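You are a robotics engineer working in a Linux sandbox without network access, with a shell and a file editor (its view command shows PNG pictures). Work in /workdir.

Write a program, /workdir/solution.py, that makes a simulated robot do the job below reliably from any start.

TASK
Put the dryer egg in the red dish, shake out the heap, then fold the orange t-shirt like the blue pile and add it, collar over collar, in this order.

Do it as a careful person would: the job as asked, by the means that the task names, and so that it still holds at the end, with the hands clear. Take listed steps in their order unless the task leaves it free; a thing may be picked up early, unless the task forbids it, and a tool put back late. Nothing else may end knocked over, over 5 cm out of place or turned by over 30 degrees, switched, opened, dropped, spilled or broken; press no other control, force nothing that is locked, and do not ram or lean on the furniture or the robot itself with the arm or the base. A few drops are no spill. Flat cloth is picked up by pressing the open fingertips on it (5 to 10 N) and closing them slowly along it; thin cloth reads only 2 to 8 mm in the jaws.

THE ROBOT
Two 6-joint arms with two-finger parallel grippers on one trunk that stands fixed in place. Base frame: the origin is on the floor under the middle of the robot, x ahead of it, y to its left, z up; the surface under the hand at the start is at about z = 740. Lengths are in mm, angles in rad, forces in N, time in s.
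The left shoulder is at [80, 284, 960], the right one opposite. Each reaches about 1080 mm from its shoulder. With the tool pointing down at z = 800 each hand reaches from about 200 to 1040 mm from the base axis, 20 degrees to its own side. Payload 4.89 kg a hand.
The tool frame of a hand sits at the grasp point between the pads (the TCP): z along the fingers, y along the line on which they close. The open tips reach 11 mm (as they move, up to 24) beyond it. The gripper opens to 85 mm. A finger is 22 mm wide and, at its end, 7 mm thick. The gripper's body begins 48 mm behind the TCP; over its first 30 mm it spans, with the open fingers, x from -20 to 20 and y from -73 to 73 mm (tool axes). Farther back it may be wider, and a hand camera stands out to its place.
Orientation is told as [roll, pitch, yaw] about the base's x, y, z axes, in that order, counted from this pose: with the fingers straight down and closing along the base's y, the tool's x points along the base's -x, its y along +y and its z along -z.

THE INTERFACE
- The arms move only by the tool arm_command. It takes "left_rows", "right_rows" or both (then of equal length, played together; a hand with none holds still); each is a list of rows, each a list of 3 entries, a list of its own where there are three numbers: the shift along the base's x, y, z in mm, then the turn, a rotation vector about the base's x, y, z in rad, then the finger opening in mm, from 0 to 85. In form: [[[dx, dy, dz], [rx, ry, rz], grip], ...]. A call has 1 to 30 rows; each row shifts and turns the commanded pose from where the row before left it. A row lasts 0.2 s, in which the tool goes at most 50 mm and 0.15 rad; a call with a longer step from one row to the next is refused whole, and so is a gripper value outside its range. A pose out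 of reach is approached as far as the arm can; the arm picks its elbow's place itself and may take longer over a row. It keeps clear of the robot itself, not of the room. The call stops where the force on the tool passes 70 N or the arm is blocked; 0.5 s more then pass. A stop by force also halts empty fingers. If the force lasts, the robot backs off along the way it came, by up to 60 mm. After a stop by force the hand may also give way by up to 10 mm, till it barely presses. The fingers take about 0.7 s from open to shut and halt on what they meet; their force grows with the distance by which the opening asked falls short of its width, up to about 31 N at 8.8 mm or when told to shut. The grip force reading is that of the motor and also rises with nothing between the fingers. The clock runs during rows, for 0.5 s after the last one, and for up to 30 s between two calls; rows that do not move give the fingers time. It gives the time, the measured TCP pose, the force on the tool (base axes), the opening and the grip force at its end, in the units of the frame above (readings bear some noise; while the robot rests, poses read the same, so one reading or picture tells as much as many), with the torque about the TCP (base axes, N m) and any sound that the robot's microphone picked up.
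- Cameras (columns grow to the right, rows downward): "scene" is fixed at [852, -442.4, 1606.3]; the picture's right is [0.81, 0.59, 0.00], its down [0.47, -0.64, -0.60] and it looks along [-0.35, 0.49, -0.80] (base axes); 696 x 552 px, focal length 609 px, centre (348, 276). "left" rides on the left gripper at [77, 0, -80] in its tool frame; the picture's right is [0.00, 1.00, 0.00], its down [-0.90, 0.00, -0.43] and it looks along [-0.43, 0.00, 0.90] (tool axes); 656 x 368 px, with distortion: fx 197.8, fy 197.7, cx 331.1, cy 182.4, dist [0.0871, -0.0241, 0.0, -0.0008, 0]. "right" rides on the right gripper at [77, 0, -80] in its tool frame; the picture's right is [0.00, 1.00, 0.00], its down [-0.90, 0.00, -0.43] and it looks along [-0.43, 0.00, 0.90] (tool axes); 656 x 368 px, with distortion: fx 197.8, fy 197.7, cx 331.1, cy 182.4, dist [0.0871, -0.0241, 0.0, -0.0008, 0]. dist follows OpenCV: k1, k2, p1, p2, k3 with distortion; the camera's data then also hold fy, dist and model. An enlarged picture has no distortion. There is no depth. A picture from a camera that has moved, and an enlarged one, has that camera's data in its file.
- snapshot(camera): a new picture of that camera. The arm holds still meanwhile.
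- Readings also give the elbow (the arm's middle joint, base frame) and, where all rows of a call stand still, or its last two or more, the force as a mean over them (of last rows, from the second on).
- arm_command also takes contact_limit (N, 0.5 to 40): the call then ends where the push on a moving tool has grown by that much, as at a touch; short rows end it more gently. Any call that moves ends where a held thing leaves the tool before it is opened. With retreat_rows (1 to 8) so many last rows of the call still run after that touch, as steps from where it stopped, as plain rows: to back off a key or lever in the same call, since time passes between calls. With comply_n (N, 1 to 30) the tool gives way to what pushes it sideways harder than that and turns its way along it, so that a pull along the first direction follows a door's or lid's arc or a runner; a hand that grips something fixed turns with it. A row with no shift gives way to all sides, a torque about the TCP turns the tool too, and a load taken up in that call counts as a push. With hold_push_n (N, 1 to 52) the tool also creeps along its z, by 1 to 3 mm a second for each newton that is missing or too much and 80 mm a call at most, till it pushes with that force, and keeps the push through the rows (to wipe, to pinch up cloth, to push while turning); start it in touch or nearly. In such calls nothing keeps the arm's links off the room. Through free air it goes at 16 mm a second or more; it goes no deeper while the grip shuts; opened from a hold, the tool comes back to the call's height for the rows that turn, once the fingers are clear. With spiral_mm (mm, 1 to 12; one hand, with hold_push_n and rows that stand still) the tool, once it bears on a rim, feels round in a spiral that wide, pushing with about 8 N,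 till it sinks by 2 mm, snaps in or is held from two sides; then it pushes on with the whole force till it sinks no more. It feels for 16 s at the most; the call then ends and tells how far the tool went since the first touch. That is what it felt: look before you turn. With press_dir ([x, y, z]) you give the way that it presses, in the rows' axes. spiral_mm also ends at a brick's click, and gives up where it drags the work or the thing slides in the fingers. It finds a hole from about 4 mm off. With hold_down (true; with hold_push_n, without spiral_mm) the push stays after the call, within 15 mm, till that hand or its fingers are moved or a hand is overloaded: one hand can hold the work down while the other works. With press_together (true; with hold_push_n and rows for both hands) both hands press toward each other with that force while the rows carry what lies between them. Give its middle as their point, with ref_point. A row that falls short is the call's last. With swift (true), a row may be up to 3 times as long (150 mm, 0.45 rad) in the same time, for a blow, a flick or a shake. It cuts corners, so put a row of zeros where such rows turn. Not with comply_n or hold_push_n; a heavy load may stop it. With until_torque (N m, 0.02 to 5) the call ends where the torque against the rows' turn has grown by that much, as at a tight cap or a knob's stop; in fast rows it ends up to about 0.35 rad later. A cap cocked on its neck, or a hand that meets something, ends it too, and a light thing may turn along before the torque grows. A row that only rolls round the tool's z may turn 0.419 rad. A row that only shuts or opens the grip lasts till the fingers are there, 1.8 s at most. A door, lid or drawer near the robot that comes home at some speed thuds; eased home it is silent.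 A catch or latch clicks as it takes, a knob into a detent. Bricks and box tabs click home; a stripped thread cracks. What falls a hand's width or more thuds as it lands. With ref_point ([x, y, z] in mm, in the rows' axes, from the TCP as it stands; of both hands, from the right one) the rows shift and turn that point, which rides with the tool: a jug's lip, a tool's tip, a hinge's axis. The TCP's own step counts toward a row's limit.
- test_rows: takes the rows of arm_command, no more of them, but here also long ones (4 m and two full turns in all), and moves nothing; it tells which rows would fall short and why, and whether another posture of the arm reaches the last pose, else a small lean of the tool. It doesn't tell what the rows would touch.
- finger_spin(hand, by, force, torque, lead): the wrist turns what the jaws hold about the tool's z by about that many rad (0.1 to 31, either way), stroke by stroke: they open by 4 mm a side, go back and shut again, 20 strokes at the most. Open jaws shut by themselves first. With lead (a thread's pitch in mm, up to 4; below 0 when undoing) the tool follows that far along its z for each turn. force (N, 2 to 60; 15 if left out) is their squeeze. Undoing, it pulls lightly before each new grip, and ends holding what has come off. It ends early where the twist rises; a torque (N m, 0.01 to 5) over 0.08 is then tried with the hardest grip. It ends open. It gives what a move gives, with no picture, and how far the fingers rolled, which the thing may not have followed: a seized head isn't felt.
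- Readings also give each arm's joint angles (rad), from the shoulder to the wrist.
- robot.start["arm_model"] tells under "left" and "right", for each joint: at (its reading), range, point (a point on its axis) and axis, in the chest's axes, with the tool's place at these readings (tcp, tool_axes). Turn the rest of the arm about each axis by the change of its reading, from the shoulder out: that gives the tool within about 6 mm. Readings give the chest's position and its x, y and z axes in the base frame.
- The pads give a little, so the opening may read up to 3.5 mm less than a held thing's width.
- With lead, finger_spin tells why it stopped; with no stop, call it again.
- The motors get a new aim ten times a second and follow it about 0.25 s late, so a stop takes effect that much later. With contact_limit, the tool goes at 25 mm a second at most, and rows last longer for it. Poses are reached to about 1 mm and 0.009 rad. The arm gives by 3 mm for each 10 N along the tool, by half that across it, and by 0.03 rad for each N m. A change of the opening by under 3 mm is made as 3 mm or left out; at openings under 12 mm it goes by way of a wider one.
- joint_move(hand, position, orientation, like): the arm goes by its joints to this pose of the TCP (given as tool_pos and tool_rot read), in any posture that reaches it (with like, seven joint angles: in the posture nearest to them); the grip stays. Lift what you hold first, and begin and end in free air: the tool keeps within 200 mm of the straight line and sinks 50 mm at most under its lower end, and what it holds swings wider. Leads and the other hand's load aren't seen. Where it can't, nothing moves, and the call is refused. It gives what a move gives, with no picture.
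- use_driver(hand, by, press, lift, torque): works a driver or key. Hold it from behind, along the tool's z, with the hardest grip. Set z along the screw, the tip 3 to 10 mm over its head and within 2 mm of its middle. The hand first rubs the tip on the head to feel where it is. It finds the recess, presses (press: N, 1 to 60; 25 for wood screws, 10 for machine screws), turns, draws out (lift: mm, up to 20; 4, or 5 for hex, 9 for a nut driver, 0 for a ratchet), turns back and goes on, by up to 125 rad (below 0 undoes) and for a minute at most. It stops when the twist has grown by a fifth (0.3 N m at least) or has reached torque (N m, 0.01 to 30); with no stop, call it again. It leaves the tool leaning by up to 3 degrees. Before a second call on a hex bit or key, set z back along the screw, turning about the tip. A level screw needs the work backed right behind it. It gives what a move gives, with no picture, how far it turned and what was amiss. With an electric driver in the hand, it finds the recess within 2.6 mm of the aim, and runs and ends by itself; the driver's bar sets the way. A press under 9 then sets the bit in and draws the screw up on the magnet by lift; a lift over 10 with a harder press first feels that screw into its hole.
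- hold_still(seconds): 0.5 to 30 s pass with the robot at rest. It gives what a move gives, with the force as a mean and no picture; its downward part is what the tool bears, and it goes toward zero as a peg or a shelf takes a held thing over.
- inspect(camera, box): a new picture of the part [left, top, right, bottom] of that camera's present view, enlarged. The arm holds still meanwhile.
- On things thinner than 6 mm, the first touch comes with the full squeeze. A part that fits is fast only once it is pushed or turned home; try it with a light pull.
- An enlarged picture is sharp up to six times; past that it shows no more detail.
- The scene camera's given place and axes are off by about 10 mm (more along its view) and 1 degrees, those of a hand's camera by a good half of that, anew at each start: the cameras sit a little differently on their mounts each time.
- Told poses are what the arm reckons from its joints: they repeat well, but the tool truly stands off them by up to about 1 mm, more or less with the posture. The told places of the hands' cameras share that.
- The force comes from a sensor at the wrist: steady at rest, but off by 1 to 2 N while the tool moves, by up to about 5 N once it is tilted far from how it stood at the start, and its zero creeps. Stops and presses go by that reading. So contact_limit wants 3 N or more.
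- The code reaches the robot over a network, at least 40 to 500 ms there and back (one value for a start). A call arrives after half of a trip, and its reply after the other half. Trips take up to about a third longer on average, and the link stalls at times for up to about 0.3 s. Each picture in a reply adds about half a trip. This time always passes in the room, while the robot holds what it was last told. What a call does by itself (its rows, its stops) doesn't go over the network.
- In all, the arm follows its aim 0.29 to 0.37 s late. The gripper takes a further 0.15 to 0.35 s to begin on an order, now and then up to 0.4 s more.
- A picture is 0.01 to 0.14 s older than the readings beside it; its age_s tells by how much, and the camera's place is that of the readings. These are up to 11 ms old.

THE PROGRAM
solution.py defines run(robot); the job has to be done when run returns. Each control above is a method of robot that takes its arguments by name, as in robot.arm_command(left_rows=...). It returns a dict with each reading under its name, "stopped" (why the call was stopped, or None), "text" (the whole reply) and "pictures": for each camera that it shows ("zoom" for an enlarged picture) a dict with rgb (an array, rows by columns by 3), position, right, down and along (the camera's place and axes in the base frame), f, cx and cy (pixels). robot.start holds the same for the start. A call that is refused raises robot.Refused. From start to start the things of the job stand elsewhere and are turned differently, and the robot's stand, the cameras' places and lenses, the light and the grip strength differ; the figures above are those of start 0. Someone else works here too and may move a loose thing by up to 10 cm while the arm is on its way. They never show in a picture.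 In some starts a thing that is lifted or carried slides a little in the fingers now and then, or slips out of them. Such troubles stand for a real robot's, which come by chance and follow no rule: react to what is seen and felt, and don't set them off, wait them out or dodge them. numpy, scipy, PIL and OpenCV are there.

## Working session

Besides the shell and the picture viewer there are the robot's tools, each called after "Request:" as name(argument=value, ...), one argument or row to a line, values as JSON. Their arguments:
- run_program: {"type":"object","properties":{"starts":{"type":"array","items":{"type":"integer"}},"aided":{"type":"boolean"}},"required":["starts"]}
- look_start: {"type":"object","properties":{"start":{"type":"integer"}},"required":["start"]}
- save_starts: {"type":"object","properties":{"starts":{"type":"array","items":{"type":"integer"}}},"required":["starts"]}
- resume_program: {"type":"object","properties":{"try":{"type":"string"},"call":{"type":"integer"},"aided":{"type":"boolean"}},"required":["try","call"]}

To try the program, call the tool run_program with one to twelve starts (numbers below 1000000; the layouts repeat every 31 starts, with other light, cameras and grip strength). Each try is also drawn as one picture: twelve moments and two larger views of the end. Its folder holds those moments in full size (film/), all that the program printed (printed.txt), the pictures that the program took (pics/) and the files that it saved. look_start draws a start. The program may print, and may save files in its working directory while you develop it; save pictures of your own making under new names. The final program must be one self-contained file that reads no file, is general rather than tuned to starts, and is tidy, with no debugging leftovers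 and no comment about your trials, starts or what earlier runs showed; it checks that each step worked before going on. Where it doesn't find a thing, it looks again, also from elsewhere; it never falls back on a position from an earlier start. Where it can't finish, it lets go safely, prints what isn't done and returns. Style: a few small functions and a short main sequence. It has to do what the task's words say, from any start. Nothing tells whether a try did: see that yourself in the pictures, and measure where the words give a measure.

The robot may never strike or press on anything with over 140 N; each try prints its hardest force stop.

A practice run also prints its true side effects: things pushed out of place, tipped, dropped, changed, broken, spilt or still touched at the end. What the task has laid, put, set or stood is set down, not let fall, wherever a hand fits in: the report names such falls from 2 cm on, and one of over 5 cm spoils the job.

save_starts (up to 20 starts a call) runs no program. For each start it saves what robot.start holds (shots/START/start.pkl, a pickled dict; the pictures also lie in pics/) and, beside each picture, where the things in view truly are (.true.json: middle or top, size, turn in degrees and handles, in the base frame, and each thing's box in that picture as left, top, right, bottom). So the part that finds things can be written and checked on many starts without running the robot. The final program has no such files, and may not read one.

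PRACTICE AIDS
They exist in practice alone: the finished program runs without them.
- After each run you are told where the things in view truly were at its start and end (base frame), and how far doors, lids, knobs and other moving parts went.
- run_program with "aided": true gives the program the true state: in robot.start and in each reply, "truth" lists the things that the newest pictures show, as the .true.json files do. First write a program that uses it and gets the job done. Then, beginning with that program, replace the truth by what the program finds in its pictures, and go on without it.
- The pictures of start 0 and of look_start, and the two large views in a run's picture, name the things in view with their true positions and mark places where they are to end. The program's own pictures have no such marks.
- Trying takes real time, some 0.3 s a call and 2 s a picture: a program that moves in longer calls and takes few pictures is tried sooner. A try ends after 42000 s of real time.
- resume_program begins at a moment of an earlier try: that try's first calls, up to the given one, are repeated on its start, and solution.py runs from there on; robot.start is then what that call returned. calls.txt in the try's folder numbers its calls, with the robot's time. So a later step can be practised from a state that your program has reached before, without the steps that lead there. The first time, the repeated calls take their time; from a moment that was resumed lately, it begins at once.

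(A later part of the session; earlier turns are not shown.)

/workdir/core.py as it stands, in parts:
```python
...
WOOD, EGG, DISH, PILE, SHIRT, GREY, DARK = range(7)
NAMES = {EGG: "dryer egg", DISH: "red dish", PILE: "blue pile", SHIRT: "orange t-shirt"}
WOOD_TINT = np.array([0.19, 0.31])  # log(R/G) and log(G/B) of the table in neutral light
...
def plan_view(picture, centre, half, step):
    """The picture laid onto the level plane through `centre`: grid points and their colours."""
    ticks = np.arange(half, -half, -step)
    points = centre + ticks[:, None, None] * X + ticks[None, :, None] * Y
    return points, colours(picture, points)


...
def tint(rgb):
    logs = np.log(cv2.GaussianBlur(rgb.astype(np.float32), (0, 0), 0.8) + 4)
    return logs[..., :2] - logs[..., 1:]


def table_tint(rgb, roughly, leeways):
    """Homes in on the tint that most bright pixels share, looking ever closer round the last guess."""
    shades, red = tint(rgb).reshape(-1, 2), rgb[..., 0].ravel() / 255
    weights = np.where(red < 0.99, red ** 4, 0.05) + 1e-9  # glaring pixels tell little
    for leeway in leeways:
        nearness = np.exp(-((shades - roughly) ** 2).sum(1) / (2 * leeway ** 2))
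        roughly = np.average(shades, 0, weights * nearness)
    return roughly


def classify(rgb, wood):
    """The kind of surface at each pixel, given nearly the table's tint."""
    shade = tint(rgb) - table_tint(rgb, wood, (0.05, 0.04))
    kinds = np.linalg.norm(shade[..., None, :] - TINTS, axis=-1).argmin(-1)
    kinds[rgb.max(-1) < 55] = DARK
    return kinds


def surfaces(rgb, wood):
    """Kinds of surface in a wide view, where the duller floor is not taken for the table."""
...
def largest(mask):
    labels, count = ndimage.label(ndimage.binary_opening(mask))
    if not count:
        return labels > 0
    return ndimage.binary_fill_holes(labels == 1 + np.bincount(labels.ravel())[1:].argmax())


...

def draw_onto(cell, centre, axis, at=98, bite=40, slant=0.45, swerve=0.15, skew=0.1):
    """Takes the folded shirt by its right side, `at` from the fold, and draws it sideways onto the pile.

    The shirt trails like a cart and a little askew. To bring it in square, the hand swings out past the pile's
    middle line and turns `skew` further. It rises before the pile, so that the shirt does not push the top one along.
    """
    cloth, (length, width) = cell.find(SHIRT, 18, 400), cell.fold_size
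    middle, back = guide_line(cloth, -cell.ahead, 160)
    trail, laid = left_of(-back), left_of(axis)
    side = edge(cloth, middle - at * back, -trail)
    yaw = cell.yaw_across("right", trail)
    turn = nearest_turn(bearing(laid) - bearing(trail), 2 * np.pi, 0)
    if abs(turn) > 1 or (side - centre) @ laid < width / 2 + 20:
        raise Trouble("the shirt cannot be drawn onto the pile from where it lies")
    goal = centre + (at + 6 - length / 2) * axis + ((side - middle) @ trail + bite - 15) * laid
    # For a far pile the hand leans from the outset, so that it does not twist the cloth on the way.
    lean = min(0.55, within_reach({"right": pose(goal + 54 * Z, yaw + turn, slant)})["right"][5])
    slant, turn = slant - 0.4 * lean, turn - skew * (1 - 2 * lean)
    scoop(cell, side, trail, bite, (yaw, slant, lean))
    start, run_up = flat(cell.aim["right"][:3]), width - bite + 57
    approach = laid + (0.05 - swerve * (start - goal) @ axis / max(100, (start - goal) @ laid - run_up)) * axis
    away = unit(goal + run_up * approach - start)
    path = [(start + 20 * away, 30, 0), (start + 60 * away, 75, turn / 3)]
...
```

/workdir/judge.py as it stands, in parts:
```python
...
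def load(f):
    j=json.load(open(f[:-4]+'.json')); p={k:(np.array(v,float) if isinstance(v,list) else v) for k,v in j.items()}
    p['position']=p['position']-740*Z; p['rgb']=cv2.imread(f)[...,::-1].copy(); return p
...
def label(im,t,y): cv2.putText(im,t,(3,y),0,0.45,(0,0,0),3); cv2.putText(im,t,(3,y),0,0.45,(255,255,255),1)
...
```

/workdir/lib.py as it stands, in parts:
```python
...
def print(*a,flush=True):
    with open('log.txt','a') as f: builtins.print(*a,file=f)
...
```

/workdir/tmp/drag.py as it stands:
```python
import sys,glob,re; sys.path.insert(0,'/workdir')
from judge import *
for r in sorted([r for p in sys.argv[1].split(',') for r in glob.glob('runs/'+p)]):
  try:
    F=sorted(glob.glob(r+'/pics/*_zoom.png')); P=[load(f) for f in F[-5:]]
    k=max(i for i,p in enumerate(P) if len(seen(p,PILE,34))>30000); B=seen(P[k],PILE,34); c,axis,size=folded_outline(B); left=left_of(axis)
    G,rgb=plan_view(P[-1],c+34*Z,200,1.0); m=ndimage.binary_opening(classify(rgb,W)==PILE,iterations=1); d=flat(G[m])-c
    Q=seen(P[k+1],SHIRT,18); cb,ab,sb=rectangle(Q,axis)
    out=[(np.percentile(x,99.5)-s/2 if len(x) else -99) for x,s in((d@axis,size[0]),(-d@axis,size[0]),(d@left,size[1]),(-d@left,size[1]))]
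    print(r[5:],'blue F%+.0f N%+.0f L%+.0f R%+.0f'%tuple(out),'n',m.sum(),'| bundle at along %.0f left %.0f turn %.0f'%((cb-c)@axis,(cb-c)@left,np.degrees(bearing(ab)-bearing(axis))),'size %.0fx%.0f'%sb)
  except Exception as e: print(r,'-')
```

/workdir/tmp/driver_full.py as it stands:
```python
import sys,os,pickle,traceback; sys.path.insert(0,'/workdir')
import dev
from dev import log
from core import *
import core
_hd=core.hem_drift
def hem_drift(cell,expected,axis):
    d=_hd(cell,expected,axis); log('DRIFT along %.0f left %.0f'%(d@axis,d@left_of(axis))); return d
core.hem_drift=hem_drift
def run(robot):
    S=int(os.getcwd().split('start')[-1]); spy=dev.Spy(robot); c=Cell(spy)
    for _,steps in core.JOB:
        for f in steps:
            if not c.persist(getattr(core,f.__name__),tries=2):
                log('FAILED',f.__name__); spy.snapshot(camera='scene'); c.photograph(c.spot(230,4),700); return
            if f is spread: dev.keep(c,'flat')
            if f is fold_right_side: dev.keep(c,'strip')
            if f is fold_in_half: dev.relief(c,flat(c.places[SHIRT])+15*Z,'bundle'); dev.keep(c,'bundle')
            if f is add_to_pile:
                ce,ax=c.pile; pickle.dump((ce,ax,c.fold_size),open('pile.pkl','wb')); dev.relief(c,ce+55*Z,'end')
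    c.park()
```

```bash
cd /workdir && python - <<'E'
s=open('core.py').read()
a=s[s.index('def table_tint('):s.index('def classify(')]
s=s.replace(a,'''def table_tint(rgb, roughly, leeways):
    """Homes in on the tint that most bright pixels share, looking ever closer round the last guess."""
    shades, red = tint(rgb).reshape(-1, 2), rgb[..., 0].ravel() / 255
    brightness = np.where(red < 0.99, red ** 4, 0.05)  # glaring pixels tell little
    for leeway in leeways:
        weights = brightness * np.exp(-((shades - roughly) ** 2).sum(1) / (2 * leeway ** 2))
        roughly = roughly + weights @ (shades - roughly) / (weights.sum() + 5)
    return roughly


''')
open('core.py','w').write(s)
E
cat > tmp/masks.py <<'E'
import sys,glob,re; sys.path.insert(0,'/workdir'); sys.path.insert(0,'/workdir/tmp')
from judge import *
import old_core as O
cv2.setNumThreads(0)
for r in sorted([r for p in sys.argv[1].split(',') for r in glob.glob('runs/'+p)]):
    S=[f for f in sorted(glob.glob(r+'/pics/*.png')) if not f.endswith('zoom.png')][3:7]
    new=table_tint(plan_view(load(S[1]),750*X,1100,5)[1],WOOD_TINT,np.geomspace(.25,.04,8)); old=O.surfaces(plan_view(load(S[3]),750*X,1100,5)[1],W)[1]
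    if r[-3:] in('499','500'): old=new
    F=sorted(glob.glob(r+'/pics/*_zoom.png')); worst={}; drift=0
    for i,f in enumerate(F):
        p=load(f); kinds=(DISH,) if i in(0,2,10) else (EGG,) if i<10 else (PILE,) if i==11 else () if i==12 else (SHIRT,PILE) if i==len(F)-3 else (SHIRT,)
        if not kinds: continue
        c=p['position']+p['along']*(10-p['position'][2])/p['along'][2]; d=np.linalg.norm(c-p['position']); G,rgb=plan_view(p,c,0.7*d,d/400)
        a,b=classify(rgb,new),O.classify(rgb,old); drift=max(drift,np.abs(table_tint(rgb,new,(.05,.04))-new).max())
        for k in kinds:
            m,n=(largest(ndimage.binary_closing(x==k,iterations=2)) for x in(a,b))
            if m.sum()+n.sum()<400: continue
            e=max(ndimage.distance_transform_edt(~m)[n].max(initial=0),ndimage.distance_transform_edt(~n)[m].max(initial=0))*d/400
            if e>worst.get(k,(0,))[0]: worst[k]=(round(e,1),f[-12:-9],round(float(m.sum()/max(1,n.sum())),3))
    print(r[5:],'drift %.2f'%drift,{NAMES[k][-4:]:tuple(map(str,v)) for k,v in worst.items()},flush=True)
E
export OMP_NUM_THREADS=1 OPENBLAS_NUM_THREADS=1; (timeout 560 python tmp/masks.py '042_*,048_*' > tmp/c1.txt &  timeout 560 python tmp/masks.py '053_*,061_*' > tmp/c2.txt; wait); cat tmp/c1.txt tmp/c2.txt | tr -d "'"
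```

```text
042_start435 drift 0.02 {dish: (1.0, 045, 1.0),  egg: (1.3, 042, 1.023), pile: (1.4, 047, 1.003), hirt: (1.7, 134, 0.997)}
042_start440 drift 0.03 {dish: (1.0, 009, 1.001),  egg: (1.3, 041, 1.011), pile: (1.2, 046, 1.003), hirt: (2.2, 065, 0.995)}
042_start442 drift 0.02 {dish: (1.0, 009, 1.0),  egg: (1.3, 041, 1.002), pile: (1.2, 046, 1.0), hirt: (1.7, 136, 1.001)}
042_start443 drift 0.02 {dish: (1.0, 009, 1.0),  egg: (1.3, 041, 1.014), hirt: (2.9, 051, 0.996), pile: (1.2, 151, 1.0)}
042_start449 drift 0.02 {dish: (1.0, 009, 1.0),  egg: (1.3, 041, 1.004), pile: (1.2, 046, 1.001), hirt: (3.2, 097, 0.983)}
042_start451 drift 0.07 { egg: (1.3, 040, 1.004), dish: (1.0, 043, 0.996), pile: (1.2, 045, 0.998), hirt: (8.9, 156, 0.948)}
042_start456 drift 0.02 {dish: (1.0, 009, 1.001),  egg: (1.2, 040, 1.002), pile: (1.2, 044, 1.0), hirt: (3.1, 063, 1.002)}
042_start459 drift 0.02 {dish: (1.0, 009, 1.001),  egg: (1.3, 041, 1.021), pile: (1.2, 046, 1.002), hirt: (1.8, 087, 0.998)}
042_start460 drift 0.03 {dish: (1.0, 009, 1.0),  egg: (1.2, 030, 1.004), pile: (1.2, 048, 1.0), hirt: (1.8, 087, 1.0)}
042_start461 drift 0.03 {dish: (1.0, 009, 0.999),  egg: (1.3, 041, 1.009), pile: (1.2, 046, 1.0), hirt: (1.9, 086, 0.998)}
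042_start463 drift 0.02 {dish: (1.0, 009, 1.0),  egg: (1.3, 041, 1.007), pile: (1.2, 046, 1.0), hirt: (1.7, 096, 1.0)}
042_start464 drift 0.02 {dish: (1.0, 009, 1.0),  egg: (1.3, 040, 1.011), pile: (1.2, 045, 1.0), hirt: (3.8, 050, 0.991)}
048_start465 drift 0.02 {dish: (1.0, 009, 1.001),  egg: (1.3, 041, 1.002), pile: (1.7, 160, 1.0), hirt: (1.7, 187, 1.0)}
048_start466 drift 0.01 {dish: (1.0, 047, 1.0),  egg: (1.3, 045, 1.025), pile: (1.4, 050, 1.002), hirt: (2.8, 174, 0.995)}
048_start467 drift 0.02 {dish: (1.0, 009, 1.0),  egg: (1.3, 041, 1.016), pile: (1.2, 045, 1.001), hirt: (1.8, 050, 0.985)}
048_start468 drift 0.03 {dish: (1.0, 009, 1.003),  egg: (1.3, 041, 1.014), pile: (1.2, 046, 1.0), hirt: (5.8, 120, 1.004)}
048_start469 drift 0.01 {dish: (1.0, 010, 1.002),  egg: (1.2, 041, 1.028), pile: (1.2, 046, 1.001), hirt: (1.8, 084, 0.999)}
048_start470 drift 0.03 {dish: (1.0, 009, 1.0),  egg: (1.3, 041, 1.004), pile: (1.2, 045, 1.0), hirt: (1.7, 139, 1.0)}
048_start471 drift 0.03 {dish: (1.0, 009, 1.0),  egg: (1.3, 041, 1.018), pile: (1.2, 046, 1.003), hirt: (4.7, 065, 0.99)}
048_start472 drift 0.03 {dish: (1.0, 009, 1.001),  egg: (1.2, 029, 1.004), pile: (1.8, 173, 1.002), hirt: (1.9, 156, 1.001)}
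048_start473 drift 0.02 {dish: (1.0, 009, 1.0),  egg: (1.3, 040, 1.005), pile: (1.2, 045, 1.0), hirt: (1.8, 084, 0.997)}
048_start474 drift 0.02 {dish: (1.0, 009, 1.0),  egg: (1.3, 041, 1.006), hirt: (1.7, 096, 0.999), pile: (1.2, 160, 1.0)}
048_start475 drift 0.02 {dish: (1.0, 009, 1.0),  egg: (1.3, 040, 1.002), pile: (1.2, 045, 1.0), hirt: (1.8, 084, 0.997)}
048_start476 drift 0.02 {dish: (1.0, 009, 1.0),  egg: (1.3, 041, 1.003), pile: (1.2, 046, 1.0), hirt: (1.6, 138, 1.001)}
053_start477 drift 0.02 {dish: (1.0, 009, 1.0),  egg: (1.3, 041, 1.01), pile: (1.2, 046, 1.0), hirt: (1.8, 086, 0.999)}
053_start478 drift 0.02 {dish: (1.0, 009, 1.0),  egg: (1.3, 043, 1.004), pile: (1.2, 048, 1.0), hirt: (1.7, 084, 0.999)}
053_start479 drift 0.03 {dish: (1.0, 009, 1.001),  egg: (1.2, 041, 1.014), pile: (1.2, 046, 1.003), hirt: (2.2, 160, 0.984)}
053_start480 drift 0.03 { egg: (1.8, 041, 1.012), dish: (1.0, 044, 1.0), pile: (1.2, 046, 1.0), hirt: (1.6, 144, 1.0)}
053_start481 drift 0.01 {dish: (1.0, 009, 1.0),  egg: (1.3, 041, 1.008), pile: (1.2, 045, 1.0), hirt: (1.8, 086, 0.998)}
053_start482 drift 0.02 {dish: (1.0, 009, 1.0),  egg: (1.3, 041, 1.01), pile: (1.2, 046, 1.0), hirt: (1.8, 086, 0.998)}
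053_start483 drift 0.02 {dish: (1.0, 009, 0.998),  egg: (1.2, 029, 1.003), pile: (1.2, 046, 1.0), hirt: (1.8, 087, 0.995)}
053_start484 drift 0.02 {dish: (1.0, 009, 1.0),  egg: (2.6, 041, 1.009), pile: (1.2, 046, 1.0), hirt: (1.8, 086, 0.998)}
053_start485 drift 0.02 {dish: (1.0, 009, 1.0),  egg: (1.3, 041, 1.003), pile: (1.2, 046, 1.0), hirt: (1.8, 100, 1.0)}
053_start486 drift 0.02 {dish: (1.0, 009, 1.0),  egg: (1.3, 041, 1.006), hirt: (1.8, 086, 0.999), pile: (1.2, 162, 1.0)}
053_start487 drift 0.02 {dish: (1.0, 009, 1.001),  egg: (1.2, 041, 1.014), pile: (1.1, 160, 1.001), hirt: (1.8, 084, 0.997)}
053_start488 drift 0.03 {dish: (1.0, 009, 1.0),  egg: (1.3, 041, 1.002), pile: (1.2, 046, 1.0), hirt: (1.8, 087, 0.999)}
061_start489 drift 0.02 {dish: (1.0, 009, 1.0),  egg: (1.3, 041, 1.013), pile: (1.2, 045, 1.001), hirt: (1.6, 141, 1.0)}
061_start490 drift 0.02 {dish: (1.0, 009, 1.0),  egg: (1.3, 041, 1.006), pile: (1.2, 046, 1.0), hirt: (1.7, 082, 0.999)}
061_start491 drift 0.02 {dish: (1.0, 009, 1.0),  egg: (1.2, 027, 1.001), pile: (1.2, 044, 1.0), hirt: (1.8, 085, 0.996)}
061_start492 drift 0.03 {dish: (1.0, 009, 1.0),  egg: (1.3, 041, 1.002), pile: (1.2, 046, 1.0), hirt: (1.9, 086, 0.999)}
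061_start493 drift 0.02 {dish: (1.0, 009, 1.001),  egg: (1.2, 041, 1.011), pile: (1.2, 046, 1.0), hirt: (1.8, 087, 0.999)}
061_start494 drift 0.02 {dish: (1.0, 009, 1.001),  egg: (1.3, 041, 1.011), pile: (1.2, 046, 1.0), hirt: (1.8, 108, 0.999)}
061_start495 drift 0.03 {dish: (1.0, 010, 1.001),  egg: (1.3, 042, 1.014), pile: (1.2, 048, 1.0), hirt: (1.7, 086, 0.999)}
061_start496 drift 0.02 { egg: (1.3, 043, 1.007), dish: (1.0, 045, 1.0), pile: (1.2, 048, 1.0), hirt: (1.7, 146, 1.0)}
061_start497 drift 0.01 {dish: (1.0, 047, 1.001),  egg: (1.3, 045, 1.027), pile: (1.4, 050, 1.002), hirt: (1.7, 145, 0.998)}
061_start498 drift 0.02 { egg: (1.3, 041, 1.007), dish: (1.0, 043, 1.0), pile: (1.2, 045, 1.0), hirt: (1.6, 143, 1.0)}
061_start499 drift 0.01 {dish: (1.0, 009, 1.003),  egg: (1.3, 041, 1.022), pile: (1.3, 082, 1.001)}
061_start500 drift 0.04 {dish: (1.0, 018, 1.002),  egg: (1.2, 050, 1.024), pile: (1.8, 145, 1.018), hirt: (4.6, 138, 0.991)}
```

```bash
cd /workdir && cat > tmp/maskview.py <<'E'
import sys,glob,re; sys.path.insert(0,'/workdir'); sys.path.insert(0,'/workdir/tmp')
from judge import *
L=[]
for r,n in eval(sys.argv[1]):
    r='runs/'+r; S=[f for f in sorted(glob.glob(r+'/pics/*.png')) if not f.endswith('zoom.png')][3:7]
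    new=table_tint(plan_view(load(S[1]),750*X,1100,5)[1],WOOD_TINT,np.geomspace(.25,.04,8))
    p=load(r+f'/pics/{n:03d}_zoom.png'); c=p['position']+p['along']*(10-p['position'][2])/p['along'][2]; d=np.linalg.norm(c-p['position']); G,rgb=plan_view(p,c,0.7*d,d/400)
    m=largest(ndimage.binary_closing(classify(rgb,new)==SHIRT,iterations=2)); rgb[m^ndimage.binary_dilation(m)]=(0,0,255); im=cv2.resize(rgb,(560,560))[60:500,60:500].copy(); label(im,r[5:]+f' {n}',14); L.append(im)
cv2.imwrite('tmp/v2.png',np.hstack(L)[...,::-1])
E
python tmp/maskview.py '[("042_start451",156),("048_start468",120),("061_start500",107),("061_start500",138)]'; python judge.py '061_start48*,061_start49[0-8]' 300 6 b; python tmp/turns.py '061_start48*,061_start49[0-8]'; python tmp/drag.py '061_start48*,061_start49[0-8]'
```

```text
061_start489 pile 220x178 -1x+7 -2d fill 0.90 F-3 N-9 L+9 R-0 stick [15, 1, 2, 1] 
061_start490 pile 217x176 -15x+2 -1d fill 0.91 F-10 N-11 L+0 R+0 stick [8, 4, 3, 1] spread: the collar is pleated or tucked under
061_start491 pile 217x177 -7x+5 -2d fill 0.89 F-5 N-12 L+5 R-1 stick [15, 2, 1, 3] 
061_start492 pile 215x174 -16x+11 -2d fill 0.87 F-9 N-14 L+6 R+4 stick [10, 2, 2, 7] 
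061_start493 pile 219x178 -2x+9 +0d fill 0.89 F-3 N-7 L+2 R+2 stick [11, 4, 2, 3] 
061_start494 pile 218x178 -7x+2 -4d fill 0.89 F+2 N-19 L+5 R+1 stick [12, 2, 1, 4] 
061_start495 pile 223x182 -6x+4 -1d fill 0.91 F-9 N-3 L-9 R+10 stick [11, 2, 2, 1] 
061_start496 pile 218x176 -1x+1 -4d fill 0.91 F-1 N-8 L+3 R+4 stick [13, 4, 1, 2] 
061_start497 pile 220x176 -14x+11 -6d fill 0.84 F-6 N-11 L+0 R+9 stick [19, 4, 3, 3] 
061_start498 pile 221x181 -5x+5 -0d fill 0.90 F-8 N-4 L+4 R-2 stick [9, 2, 1, 5] 
061_start489 pile -2 +0 -2 | bundle +0 -0 +0 | end +0 -4 -5 | edge offs N+7 L+6 R+0 | centroid +2 +3 | from 60
061_start490 pile -2 +1 -1 | bundle -2 -4 +1 | end +4 -3 -2 | edge offs N+12 L-0 R-1 | centroid +1 +1 | from -54
061_start491 pile -2 +2 -1 | bundle +1 -1 +2 | end +2 -2 -4 | edge offs N+11 L+7 R+1 | centroid +3 +4 | from -81
061_start492 pile -2 +1 -2 | bundle -0 -2 +1 | end +5 -1 -8 | edge offs N+14 L+7 R+2 | centroid +4 +6 | from -83
061_start493 pile -2 +1 -1 | bundle -1 +1 -2 | end +6 +1 -1 | edge offs N+9 L+4 R-3 | centroid +4 +1 | from 112
061_start494 pile -2 +1 -1 | bundle -1 -0 +1 | end +1 -5 -6 | edge offs N+18 L+4 R+4 | centroid +10 +3 | from -123
061_start495 pile -2 +1 -1 | bundle -1 -2 +3 | end +1 -1 +0 | edge offs N+1 L-8 R-11 | centroid -5 -9 | from 29
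061_start496 pile -2 +1 -2 | bundle +1 -0 +1 | end -0 -4 -5 | edge offs N+6 L+1 R-2 | centroid +1 +1 | from -56
061_start497 pile -9 +5 -1 | bundle -1 -0 +2 | end -5 +4 -6 | edge offs N+7 L+0 R-4 | centroid -2 +1 | from -151
061_start498 pile -2 +1 -1 | bundle +2 -1 -5 | end +5 -0 -3 | edge offs N+5 L+6 R+2 | centroid -0 +5 | from 116
[ -2.6   1.3  -1.4  -0.2  -1.1   0.4   1.8  -1.6  -4.    8.9   2.8  -1.3
   1.6   1.7 -23.1]
[ 2.1  1.3  0.3  1.2  1.4  2.1  3.   2.4  2.4  4.5  4.3  4.1  3.7  3.9
 90.7]
061_start489 blue F-216 N+0 L-93 R-30 n 174 | bundle at along 60 left 490 turn -9 size 211x180
061_start490 blue F-198 N-0 L-45 R-8 n 1090 | bundle at along -54 left 447 turn -3 size 205x176
061_start491 blue F-1 N-0 L-46 R-9 n 813 | bundle at along -81 left 367 turn 12 size 215x178
061_start492 blue F-185 N-0 L-27 R-6 n 1506 | bundle at along -83 left 343 turn 5 size 210x175
061_start493 blue F-205 N-0 L-76 R-9 n 692 | bundle at along 112 left 360 turn -15 size 226x188
061_start494 blue F-169 N-0 L-10 R-4 n 2150 | bundle at along -123 left 354 turn 8 size 213x171
061_start495 blue F-0 N-171 L-0 R-37 n 377 | bundle at along 29 left 428 turn -13 size 216x183
061_start496 blue F-213 N-0 L-119 R-27 n 65 | bundle at along -56 left 366 turn -2 size 215x181
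061_start497 blue F-1 N-1 L-2 R-26 n 2108 | bundle at along -151 left 658 turn 10 size 217x166
061_start498 blue F-215 N-0 L-113 R-23 n 188 | bundle at along 116 left 386 turn -12 size 226x187
```

View /workdir/tmp/v2.png

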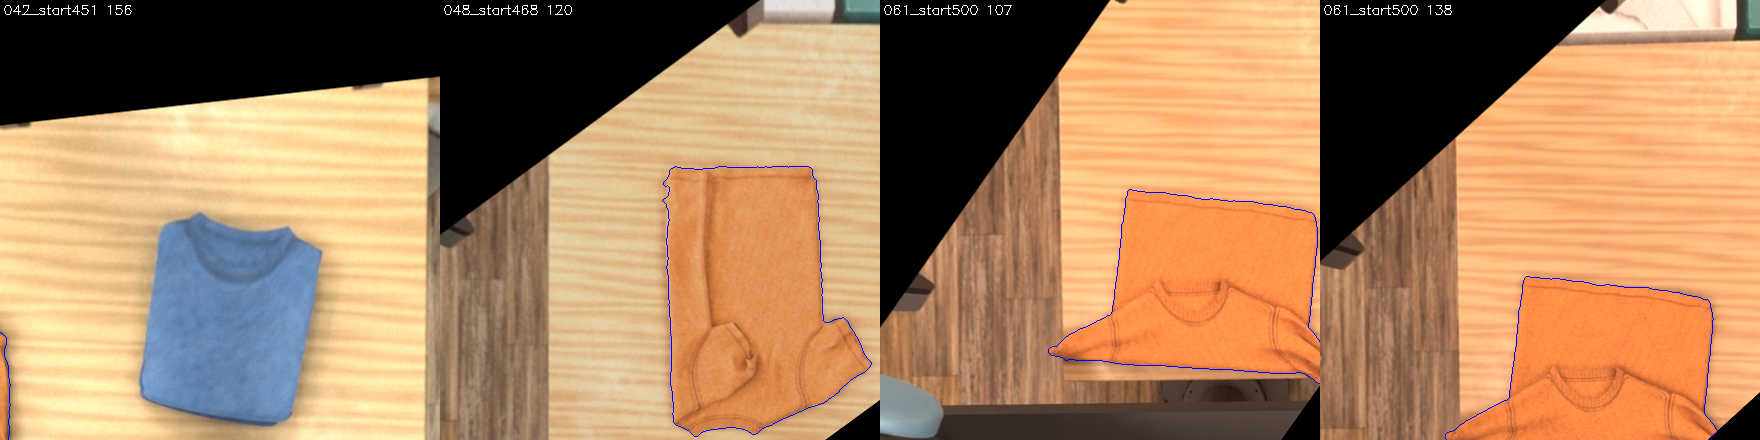

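View /workdir/tmp/v.png

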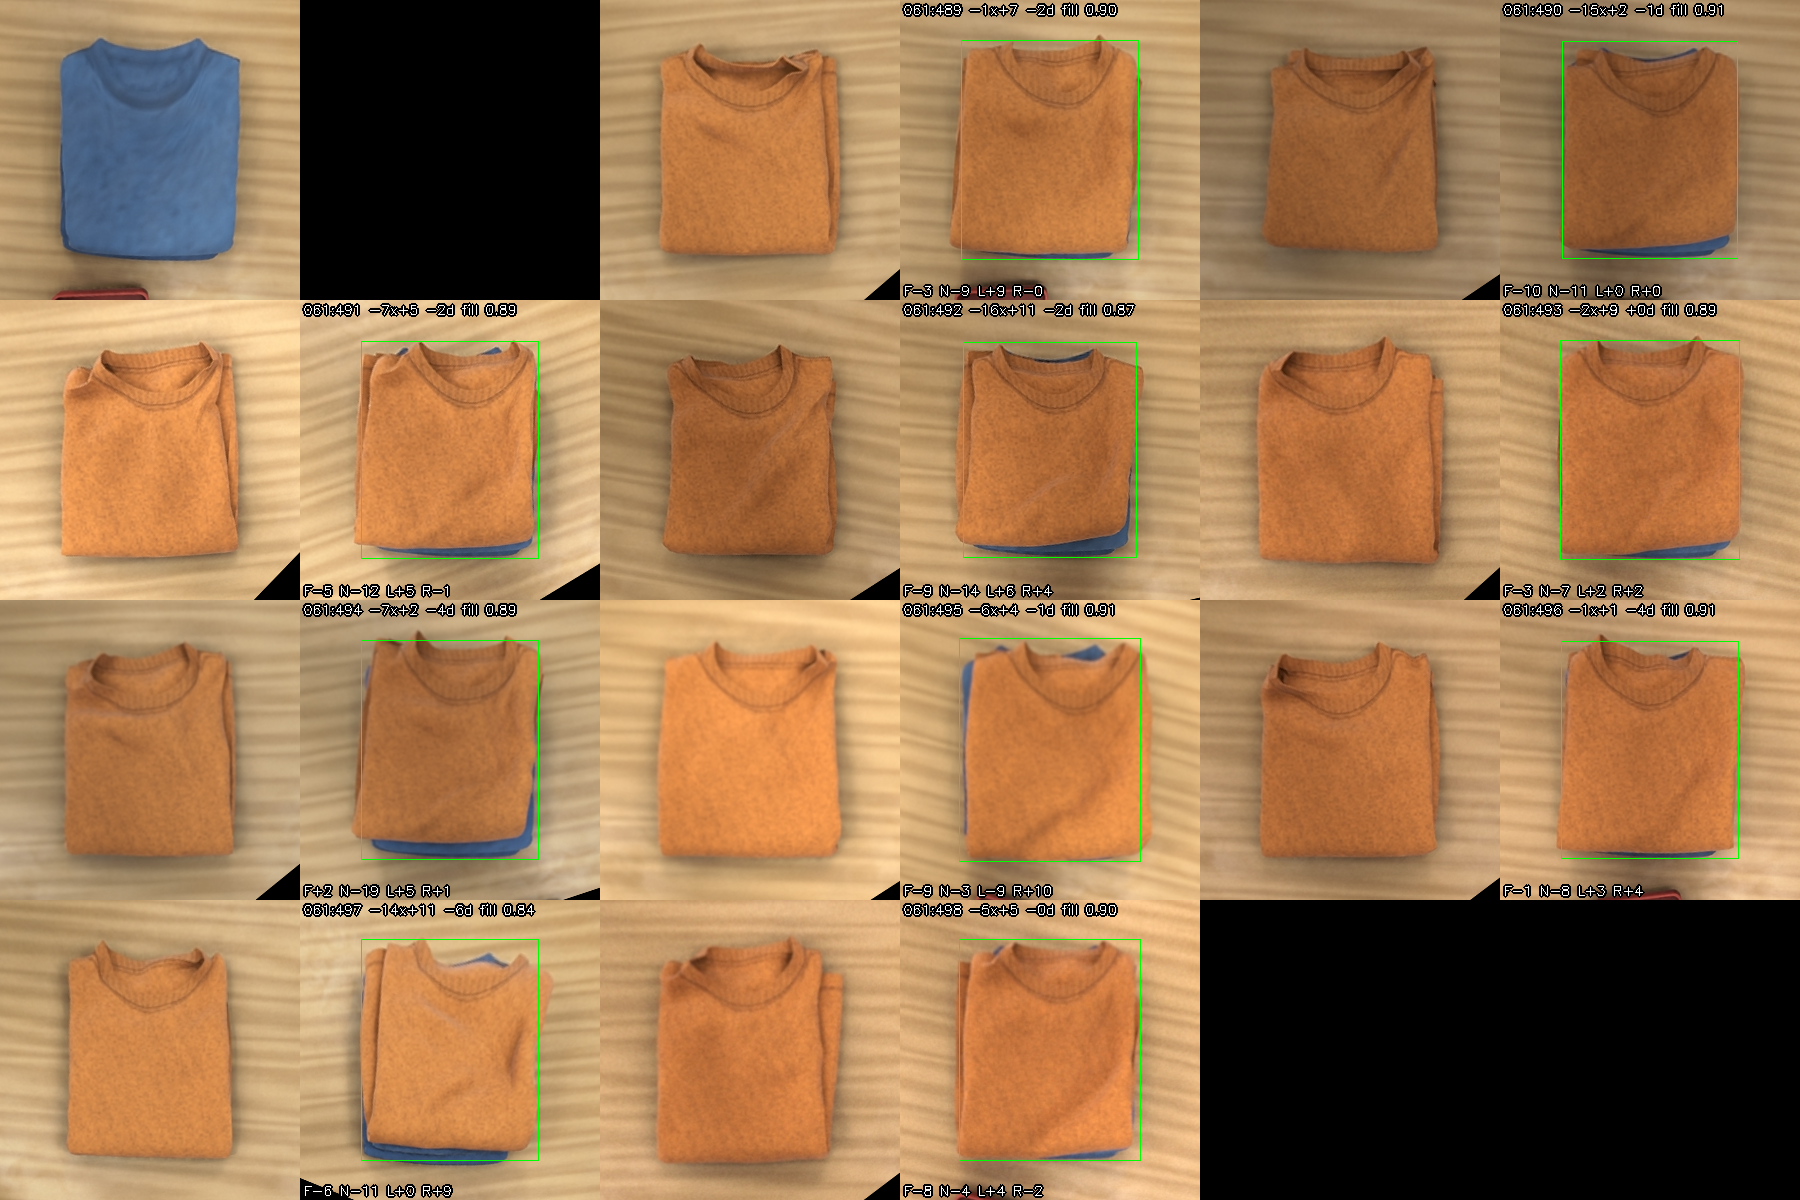

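```bash
cd /workdir && sed -i 's/swerve=0.15, skew=0.1)/swerve=0.15, skew=0.06)/; s/(at + 6 - length \/ 2)/(at + 5 - length \/ 2)/' core.py && awk 'length>120' core.py; diff tmp/sol_061.py core.py; cp tmp/driver_full.py solution.py; printf '0\n1\n3\n4\n7\n16\n' | timeout 400 xargs -P 2 -n 1 python mock.py 2>&1 | grep -v '^   call'; cp core.py solution.py; cp core.py tmp/sol_062.py
```

```text
31c31,32
< # log(R/G) and log(G/B) of each kind of surface, less those of the table.
---
> WOOD_TINT = np.array([0.19, 0.31])  # log(R/G) and log(G/B) of the table in neutral light
> # The tint of each kind of surface, less that of the table.
187a189,198
> def table_tint(rgb, roughly, leeways):
>     """Homes in on the tint that most bright pixels share, looking ever closer round the last guess."""
>     shades, red = tint(rgb).reshape(-1, 2), rgb[..., 0].ravel() / 255
>     brightness = np.where(red < 0.99, red ** 4, 0.05)  # glaring pixels tell little
>     for leeway in leeways:
>         weights = brightness * np.exp(-((shades - roughly) ** 2).sum(1) / (2 * leeway ** 2))
>         roughly = roughly + weights @ (shades - roughly) / (weights.sum() + 5)
>     return roughly
> 
> 
189,195c200,203
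<     """The kind of surface at each pixel, given roughly the table's tint."""
<     shade = tint(rgb) - wood
<     for _ in range(2):
<         kinds = np.linalg.norm(shade[..., None, :] - TINTS, axis=-1).argmin(-1)
<         kinds[rgb.max(-1) < 55] = DARK
<         if (kinds == WOOD).any():
<             shade = shade - np.median(shade[kinds == WOOD], 0)
---
>     """The kind of surface at each pixel, given nearly the table's tint."""
>     shade = tint(rgb) - table_tint(rgb, wood, (0.05, 0.04))
>     kinds = np.linalg.norm(shade[..., None, :] - TINTS, axis=-1).argmin(-1)
>     kinds[rgb.max(-1) < 55] = DARK
200,206c208,213
<     """Kinds of surface in a wide view, where the duller floor is not taken for the table, and the table's tint."""
<     light = cv2.GaussianBlur(rgb[..., 0], (0, 0), 1.5)
<     woody = classify(rgb, wood) == WOOD
<     wood = np.median(tint(rgb)[woody & (light >= np.percentile(light[woody], 75))], 0)
<     kinds = classify(rgb, wood)
<     kinds[(kinds == WOOD) & (light < cv2.threshold(light[woody], 0, 255, cv2.THRESH_OTSU)[0])] = GREY
<     return kinds, wood
---
>     """Kinds of surface in a wide view, where the duller floor is not taken for the table."""
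>     light, kinds = cv2.GaussianBlur(rgb[..., 1], (0, 0), 1.5), classify(rgb, wood)
>     woody = light[kinds == WOOD]
>     dull = cv2.threshold(woody[woody > 0.4 * np.percentile(woody, 90)], 0, 255, cv2.THRESH_OTSU)[0]
>     kinds[(kinds == WOOD) & (light < dull)] = GREY
>     return kinds
288,289c295,297
<     x = minimize(loss, [*centre[:2], 500 * bearing(ahead), size[0] / 2, size[1] / 2], method="BFGS",
<                  options={"maxiter": 30}).x
---
>     fits = [minimize(loss, [*centre[:2], 500 * bearing(ahead), size[0] / 2, size[1] / 2 + hidden], method="BFGS",
>                      options={"maxiter": 40}) for hidden in (0, 300)]
>     x = min(fits, key=lambda fit: fit.fun).x
303c311
<         self.wood = np.array([0.19, 0.31])
---
>         self.wood = WOOD_TINT
423a432
>         self.places.pop(kind, None)
497c506
<     lookout, views = np.array(next(cell.lookouts)), []
---
>     lookout, views, woods = np.array(next(cell.lookouts)), [], {}
502,504c511,514
<             kinds, wood = surfaces(rgb, cell.wood)
<             views.append(kinds)
<     cell.wood = wood
---
>             if hand not in woods:
>                 woods[hand] = table_tint(rgb, WOOD_TINT, np.geomspace(0.25, 0.04, 8))
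>             views.append(surfaces(rgb, woods[hand]))
>     cell.wood = woods["right"]
506c516
<     cell.table = centre, ahead, depth, length = fit_table(points, np.sign(count[WOOD] - count[GREY]))
---
>     cell.table = centre, ahead, depth, length = fit_table(points, np.sign(count[WOOD] - count[GREY]) - 0.1)
812c822
< def draw_onto(cell, centre, axis, at=98, bite=40, slant=0.45, swerve=0.15, skew=0.1):
---
> def draw_onto(cell, centre, axis, at=98, bite=40, slant=0.45, swerve=0.15, skew=0.06):
826c836
<     goal = centre + (at + 6 - length / 2) * axis + ((side - middle) @ trail + bite - 15) * laid
---
>     goal = centre + (at + 5 - length / 2) * axis + ((side - middle) @ trail + bite - 15) * laid
0 (L0) ok 105 calls 226 s
1 (L1) ok 105 calls 224 s
3 (L3) ok 104 calls 226 s
4 (L4) ok 104 calls 224 s
7 (L7) ok 105 calls 219 s
16 (L16) ok 105 calls 231 s
```

Request:
run_program(
  starts=[500,501,502,503,504,505,506,507,508,509,510,511],
)

```text
start 500: the program ran to its end; ended at 334 s after 160 calls; force stops 0; side effects: none; picture: runs/062_start500/film.png
truly, at the start (base frame, mm): dryer egg middle [304.0, -554.0, 761.0], turned 175.0 degrees; egg dish top [281.0, -708.0, 745.0], turned -93.0 degrees; orange t-shirt middle [483.0, -93.0, 770.0], its own corners (two of the hem, then the upper outer ends) [[451.0, -105.0, 748.0], [477.0, -112.0, 741.0], [542.0, -179.0, 741.0], [454.0, 6.0, 742.0]], the middle of its top edge [526.0, -76.0, 742.0], 22% lying open; red dish middle [281.0, -708.0, 755.0], turned -93.0 degrees; folded blue t-shirt middle [521.0, -727.0, 771.0], turned -109.0 degrees; folded blue t-shirt middle [519.0, -721.0, 750.0], turned -112.0 degrees
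truly, at the end (base frame, mm): dryer egg middle [272.0, -705.0, 766.0], turned -150.0 degrees; egg dish top [281.0, -708.0, 745.0], turned -93.0 degrees; orange t-shirt middle [508.0, -724.0, 795.0], its own corners (two of the hem, then the upper outer ends) [[616.0, -712.0, 790.0], [577.0, -754.0, 793.0], [503.0, -722.0, 787.0], [520.0, -768.0, 798.0]], the middle of its top edge [607.0, -760.0, 788.0], 26% lying open; red dish middle [281.0, -708.0, 755.0], turned -93.0 degrees; folded blue t-shirt middle [521.0, -727.0, 771.0], turned -109.0 degrees; folded blue t-shirt middle [519.0, -721.0, 750.0], turned -112.0 degrees
fold_in_half: the edge could not be lifted

start 501: the program ran to its end; ended at 298 s after 146 calls; force stops 0; side effects: none; picture: runs/062_start501/film.png
truly, at the start (base frame, mm): dryer egg middle [609.0, -81.0, 761.0], turned 166.0 degrees; egg dish top [583.0, -245.0, 745.0], turned -79.0 degrees; orange t-shirt middle [683.0, 394.0, 771.0], its own corners (two of the hem, then the upper outer ends) [[654.0, 378.0, 748.0], [680.0, 375.0, 741.0], [755.0, 319.0, 741.0], [640.0, 489.0, 742.0]], the middle of its top edge [724.0, 418.0, 742.0], 21% lying open; red dish middle [583.0, -245.0, 755.0], turned -79.0 degrees; folded blue t-shirt middle [797.0, -241.0, 771.0], turned -90.0 degrees; folded blue t-shirt middle [795.0, -239.0, 750.0], turned -92.0 degrees
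truly, at the end (base frame, mm): dryer egg middle [588.0, -244.0, 766.0], turned 140.0 degrees; egg dish top [583.0, -245.0, 745.0], turned -79.0 degrees; orange t-shirt middle [788.0, -238.0, 797.0], its own corners (two of the hem, then the upper outer ends) [[882.0, -221.0, 792.0], [874.0, -246.0, 797.0], [807.0, -181.0, 791.0], [810.0, -272.0, 794.0]], the middle of its top edge [889.0, -254.0, 788.0], 24% lying open

start 502: the program ran to its end; ended at 297 s after 142 calls; force stops 0; side effects: none; picture: runs/062_start502/film.png
truly, at the start (base frame, mm): dryer egg middle [611.0, -150.0, 761.0], turned -177.0 degrees; egg dish top [585.0, -338.0, 745.0], turned -80.0 degrees; orange t-shirt middle [802.0, 353.0, 770.0], its own corners (two of the hem, then the upper outer ends) [[768.0, 348.0, 748.0], [792.0, 336.0, 741.0], [842.0, 257.0, 741.0], [794.0, 456.0, 742.0]], the middle of its top edge [848.0, 361.0, 742.0], 21% lying open; red dish middle [585.0, -338.0, 755.0], turned -80.0 degrees; folded blue t-shirt middle [819.0, -314.0, 771.0], turned -101.0 degrees; folded blue t-shirt middle [818.0, -314.0, 750.0], turned -103.0 degrees
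truly, at the end (base frame, mm): dryer egg middle [586.0, -334.0, 766.0], turned -136.0 degrees; egg dish top [585.0, -338.0, 745.0], turned -80.0 degrees; orange t-shirt middle [812.0, -311.0, 796.0], its own corners (two of the hem, then the upper outer ends) [[913.0, -303.0, 790.0], [892.0, -333.0, 792.0], [838.0, -251.0, 790.0], [813.0, -353.0, 794.0]], the middle of its top edge [913.0, -342.0, 785.0], 24% lying open

start 503: the program ran to its end; ended at 323 s after 138 calls; force stops 0; side effects: none; picture: runs/062_start503/film.png
truly, at the start (base frame, mm): dryer egg middle [480.0, 7.0, 761.0], turned 177.0 degrees; egg dish top [435.0, -191.0, 745.0], turned -89.0 degrees; orange t-shirt middle [646.0, 492.0, 770.0], its own corners (two of the hem, then the upper outer ends) [[613.0, 484.0, 748.0], [638.0, 475.0, 741.0], [696.0, 401.0, 741.0], [628.0, 594.0, 742.0]], the middle of its top edge [691.0, 505.0, 742.0], 21% lying open; folded blue t-shirt middle [644.0, -194.0, 771.0], turned -90.0 degrees; folded blue t-shirt middle [642.0, -192.0, 750.0], turned -93.0 degrees; red dish middle [435.0, -191.0, 755.0], turned -89.0 degrees
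truly, at the end (base frame, mm): dryer egg middle [445.0, -187.0, 766.0], turned -141.0 degrees; egg dish top [435.0, -191.0, 745.0], turned -89.0 degrees; orange t-shirt middle [631.0, -196.0, 796.0], its own corners (two of the hem, then the upper outer ends) [[737.0, -164.0, 790.0], [731.0, -193.0, 791.0], [621.0, -144.0, 793.0], [635.0, -241.0, 794.0]], the middle of its top edge [734.0, -198.0, 795.0], 23% lying open

start 504: the program ran to its end; ended at 278 s after 144 calls; force stops 0; side effects: none; picture: runs/062_start504/film.png
truly, at the start (base frame, mm): dryer egg middle [589.0, -144.0, 761.0], turned -167.0 degrees; egg dish top [600.0, -318.0, 745.0], turned -91.0 degrees; orange t-shirt middle [712.0, 365.0, 771.0], its own corners (two of the hem, then the upper outer ends) [[682.0, 350.0, 748.0], [708.0, 347.0, 741.0], [781.0, 287.0, 741.0], [673.0, 461.0, 742.0]], the middle of its top edge [753.0, 388.0, 742.0], 22% lying open; red dish middle [600.0, -318.0, 755.0], turned -91.0 degrees; folded blue t-shirt middle [822.0, -296.0, 771.0], turned -109.0 degrees; folded blue t-shirt middle [820.0, -291.0, 750.0], turned -111.0 degrees
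truly, at the end (base frame, mm): dryer egg middle [595.0, -318.0, 766.0], turned -147.0 degrees; egg dish top [600.0, -318.0, 745.0], turned -91.0 degrees; orange t-shirt middle [813.0, -295.0, 796.0], its own corners (two of the hem, then the upper outer ends) [[919.0, -307.0, 792.0], [890.0, -326.0, 795.0], [863.0, -252.0, 795.0], [806.0, -327.0, 794.0]], the middle of its top edge [908.0, -328.0, 791.0], 24% lying open

start 505: the program ran to its end; ended at 269 s after 139 calls; force stops 0; side effects: none; picture: runs/062_start505/film.png
truly, at the start (base frame, mm): dryer egg middle [553.0, -192.0, 761.0], turned 171.0 degrees; egg dish top [540.0, -390.0, 745.0], turned -98.0 degrees; orange t-shirt middle [675.0, 221.0, 770.0], its own corners (two of the hem, then the upper outer ends) [[642.0, 214.0, 748.0], [666.0, 204.0, 741.0], [720.0, 127.0, 741.0], [662.0, 324.0, 742.0]], the middle of its top edge [721.0, 232.0, 742.0], 22% lying open; red dish middle [540.0, -390.0, 755.0], turned -98.0 degrees; folded blue t-shirt middle [749.0, -407.0, 771.0], turned -93.0 degrees; folded blue t-shirt middle [747.0, -407.0, 750.0], turned -96.0 degrees
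truly, at the end (base frame, mm): dryer egg middle [533.0, -388.0, 766.0], turned -155.0 degrees; egg dish top [540.0, -390.0, 745.0], turned -98.0 degrees; orange t-shirt middle [738.0, -408.0, 797.0], its own corners (two of the hem, then the upper outer ends) [[840.0, -388.0, 790.0], [815.0, -408.0, 795.0], [771.0, -355.0, 790.0], [741.0, -451.0, 795.0]], the middle of its top edge [838.0, -412.0, 787.0], 23% lying open; red dish middle [540.0, -390.0, 755.0], turned -98.0 degrees

start 506: the program ran to its end; ended at 281 s after 144 calls; force stops 0; side effects: none; picture: runs/062_start506/film.png
truly, at the start (base frame, mm): dryer egg middle [485.0, -125.0, 761.0], turned 151.0 degrees; egg dish top [507.0, -287.0, 745.0], turned -87.0 degrees; orange t-shirt middle [612.0, 286.0, 771.0], its own corners (two of the hem, then the upper outer ends) [[580.0, 276.0, 748.0], [605.0, 268.0, 741.0], [667.0, 198.0, 741.0], [588.0, 387.0, 742.0]], the middle of its top edge [656.0, 302.0, 742.0], 21% lying open; folded blue t-shirt middle [723.0, -285.0, 771.0], turned -83.0 degrees; folded blue t-shirt middle [724.0, -278.0, 750.0], turned -86.0 degrees; red dish middle [507.0, -287.0, 755.0], turned -87.0 degrees
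truly, at the end (base frame, mm): dryer egg middle [509.0, -286.0, 766.0], turned 132.0 degrees; egg dish top [507.0, -287.0, 745.0], turned -87.0 degrees; orange t-shirt middle [706.0, -290.0, 795.0], its own corners (two of the hem, then the upper outer ends) [[801.0, -251.0, 794.0], [798.0, -286.0, 793.0], [716.0, -218.0, 792.0], [736.0, -326.0, 796.0]], the middle of its top edge [809.0, -278.0, 790.0], 24% lying open

start 507: the program ran to its end; ended at 377 s after 174 calls; force stops 0; side effects: none; picture: runs/062_start507/film.png
truly, at the start (base frame, mm): dryer egg middle [419.0, -83.0, 761.0], turned 163.0 degrees; egg dish top [442.0, -302.0, 745.0], turned -77.0 degrees; orange t-shirt middle [575.0, 263.0, 770.0], its own corners (two of the hem, then the upper outer ends) [[542.0, 265.0, 748.0], [562.0, 249.0, 741.0], [594.0, 161.0, 741.0], [591.0, 365.0, 742.0]], the middle of its top edge [622.0, 261.0, 742.0], 21% lying open; folded blue t-shirt middle [667.0, -305.0, 771.0], turned -78.0 degrees; folded blue t-shirt middle [666.0, -296.0, 750.0], turned -81.0 degrees; red dish middle [442.0, -302.0, 755.0], turned -77.0 degrees
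truly, at the end (base frame, mm): dryer egg middle [441.0, -297.0, 766.0], turned 136.0 degrees; egg dish top [442.0, -302.0, 745.0], turned -77.0 degrees; orange t-shirt middle [652.0, -307.0, 795.0], its own corners (two of the hem, then the upper outer ends) [[739.0, -249.0, 790.0], [738.0, -313.0, 790.0], [660.0, -237.0, 789.0], [669.0, -227.0, 788.0]], the middle of its top edge [755.0, -290.0, 790.0], 26% lying open; red dish middle [442.0, -302.0, 755.0], turned -77.0 degrees
spread: the collar is pleated or tucked under

start 508: the program ran to its end; ended at 257 s after 141 calls; force stops 0; side effects: none; picture: runs/062_start508/film.png
truly, at the start (base frame, mm): dryer egg middle [414.0, -89.0, 761.0], turned 178.0 degrees; egg dish top [431.0, -332.0, 745.0], turned -74.0 degrees; orange t-shirt middle [550.0, 349.0, 770.0], its own corners (two of the hem, then the upper outer ends) [[516.0, 344.0, 748.0], [540.0, 332.0, 741.0], [591.0, 254.0, 741.0], [541.0, 452.0, 742.0]], the middle of its top edge [596.0, 358.0, 742.0], 21% lying open; folded blue t-shirt middle [668.0, -313.0, 771.0], turned -91.0 degrees; red dish middle [431.0, -332.0, 755.0], turned -74.0 degrees; folded blue t-shirt middle [666.0, -312.0, 750.0], turned -94.0 degrees
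truly, at the end (base frame, mm): dryer egg middle [434.0, -331.0, 766.0], turned 146.0 degrees; egg dish top [431.0, -332.0, 745.0], turned -74.0 degrees; orange t-shirt middle [652.0, -316.0, 796.0], its own corners (two of the hem, then the upper outer ends) [[754.0, -287.0, 790.0], [746.0, -344.0, 790.0], [661.0, -259.0, 790.0], [657.0, -355.0, 796.0]], the middle of its top edge [755.0, -328.0, 787.0], 25% lying open; red dish middle [431.0, -332.0, 755.0], turned -74.0 degrees

start 509: the program ran to its end; ended at 301 s after 139 calls; force stops 0; side effects: none; picture: runs/062_start509/film.png
truly, at the start (base frame, mm): dryer egg middle [477.0, -44.0, 761.0], turned -162.0 degrees; egg dish top [489.0, -225.0, 745.0], turned -100.0 degrees; orange t-shirt middle [635.0, 402.0, 771.0], its own corners (two of the hem, then the upper outer ends) [[605.0, 387.0, 748.0], [632.0, 384.0, 741.0], [705.0, 325.0, 741.0], [594.0, 498.0, 742.0]], the middle of its top edge [676.0, 425.0, 742.0], 22% lying open; red dish middle [489.0, -225.0, 755.0], turned -100.0 degrees; folded blue t-shirt middle [712.0, -222.0, 771.0], turned -83.0 degrees; folded blue t-shirt middle [712.0, -214.0, 750.0], turned -85.0 degrees
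truly, at the end (base frame, mm): dryer egg middle [488.0, -220.0, 766.0], turned -155.0 degrees; egg dish top [489.0, -225.0, 745.0], turned -100.0 degrees; orange t-shirt middle [698.0, -212.0, 796.0], its own corners (two of the hem, then the upper outer ends) [[804.0, -130.0, 789.0], [793.0, -214.0, 790.0], [702.0, -155.0, 791.0], [706.0, -240.0, 794.0]], the middle of its top edge [795.0, -208.0, 791.0], 25% lying open

start 510: the program ran to its end; ended at 263 s after 141 calls; force stops 0; side effects: none; picture: runs/062_start510/film.png
truly, at the start (base frame, mm): dryer egg middle [413.0, -97.0, 761.0], turned -168.0 degrees; egg dish top [382.0, -339.0, 745.0], turned -79.0 degrees; orange t-shirt middle [525.0, 356.0, 771.0], its own corners (two of the hem, then the upper outer ends) [[500.0, 333.0, 748.0], [527.0, 337.0, 741.0], [612.0, 298.0, 741.0], [463.0, 438.0, 742.0]], the middle of its top edge [560.0, 388.0, 742.0], 21% lying open; folded blue t-shirt middle [609.0, -322.0, 771.0], turned -100.0 degrees; folded blue t-shirt middle [607.0, -323.0, 750.0], turned -102.0 degrees; red dish middle [382.0, -339.0, 755.0], turned -79.0 degrees
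truly, at the end (base frame, mm): dryer egg middle [388.0, -334.0, 766.0], turned -136.0 degrees; egg dish top [382.0, -339.0, 745.0], turned -79.0 degrees; orange t-shirt middle [600.0, -315.0, 795.0], its own corners (two of the hem, then the upper outer ends) [[708.0, -306.0, 792.0], [689.0, -350.0, 791.0], [594.0, -279.0, 788.0], [604.0, -337.0, 794.0]], the middle of its top edge [697.0, -340.0, 794.0], 25% lying open; red dish middle [382.0, -339.0, 755.0], turned -79.0 degrees

start 511: the program ran to its end; ended at 297 s after 139 calls; force stops 0; side effects: none; picture: runs/062_start511/film.png
truly, at the start (base frame, mm): dryer egg middle [484.0, -159.0, 761.0], turned -177.0 degrees; egg dish top [453.0, -368.0, 745.0], turned -91.0 degrees; orange t-shirt middle [650.0, 326.0, 770.0], its own corners (two of the hem, then the upper outer ends) [[616.0, 323.0, 748.0], [639.0, 310.0, 741.0], [685.0, 228.0, 741.0], [648.0, 430.0, 742.0]], the middle of its top edge [696.0, 332.0, 742.0], 21% lying open; folded blue t-shirt middle [673.0, -361.0, 771.0], turned -73.0 degrees; folded blue t-shirt middle [671.0, -353.0, 750.0], turned -76.0 degrees; red dish middle [453.0, -368.0, 755.0], turned -91.0 degrees
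truly, at the end (base frame, mm): dryer egg middle [462.0, -368.0, 766.0], turned -144.0 degrees; egg dish top [453.0, -368.0, 745.0], turned -91.0 degrees; orange t-shirt middle [652.0, -367.0, 796.0], its own corners (two of the hem, then the upper outer ends) [[735.0, -315.0, 794.0], [756.0, -362.0, 793.0], [620.0, -328.0, 794.0], [687.0, -402.0, 795.0]], the middle of its top edge [755.0, -349.0, 788.0], 24% lying open; red dish middle [453.0, -368.0, 755.0], turned -91.0 degrees
```

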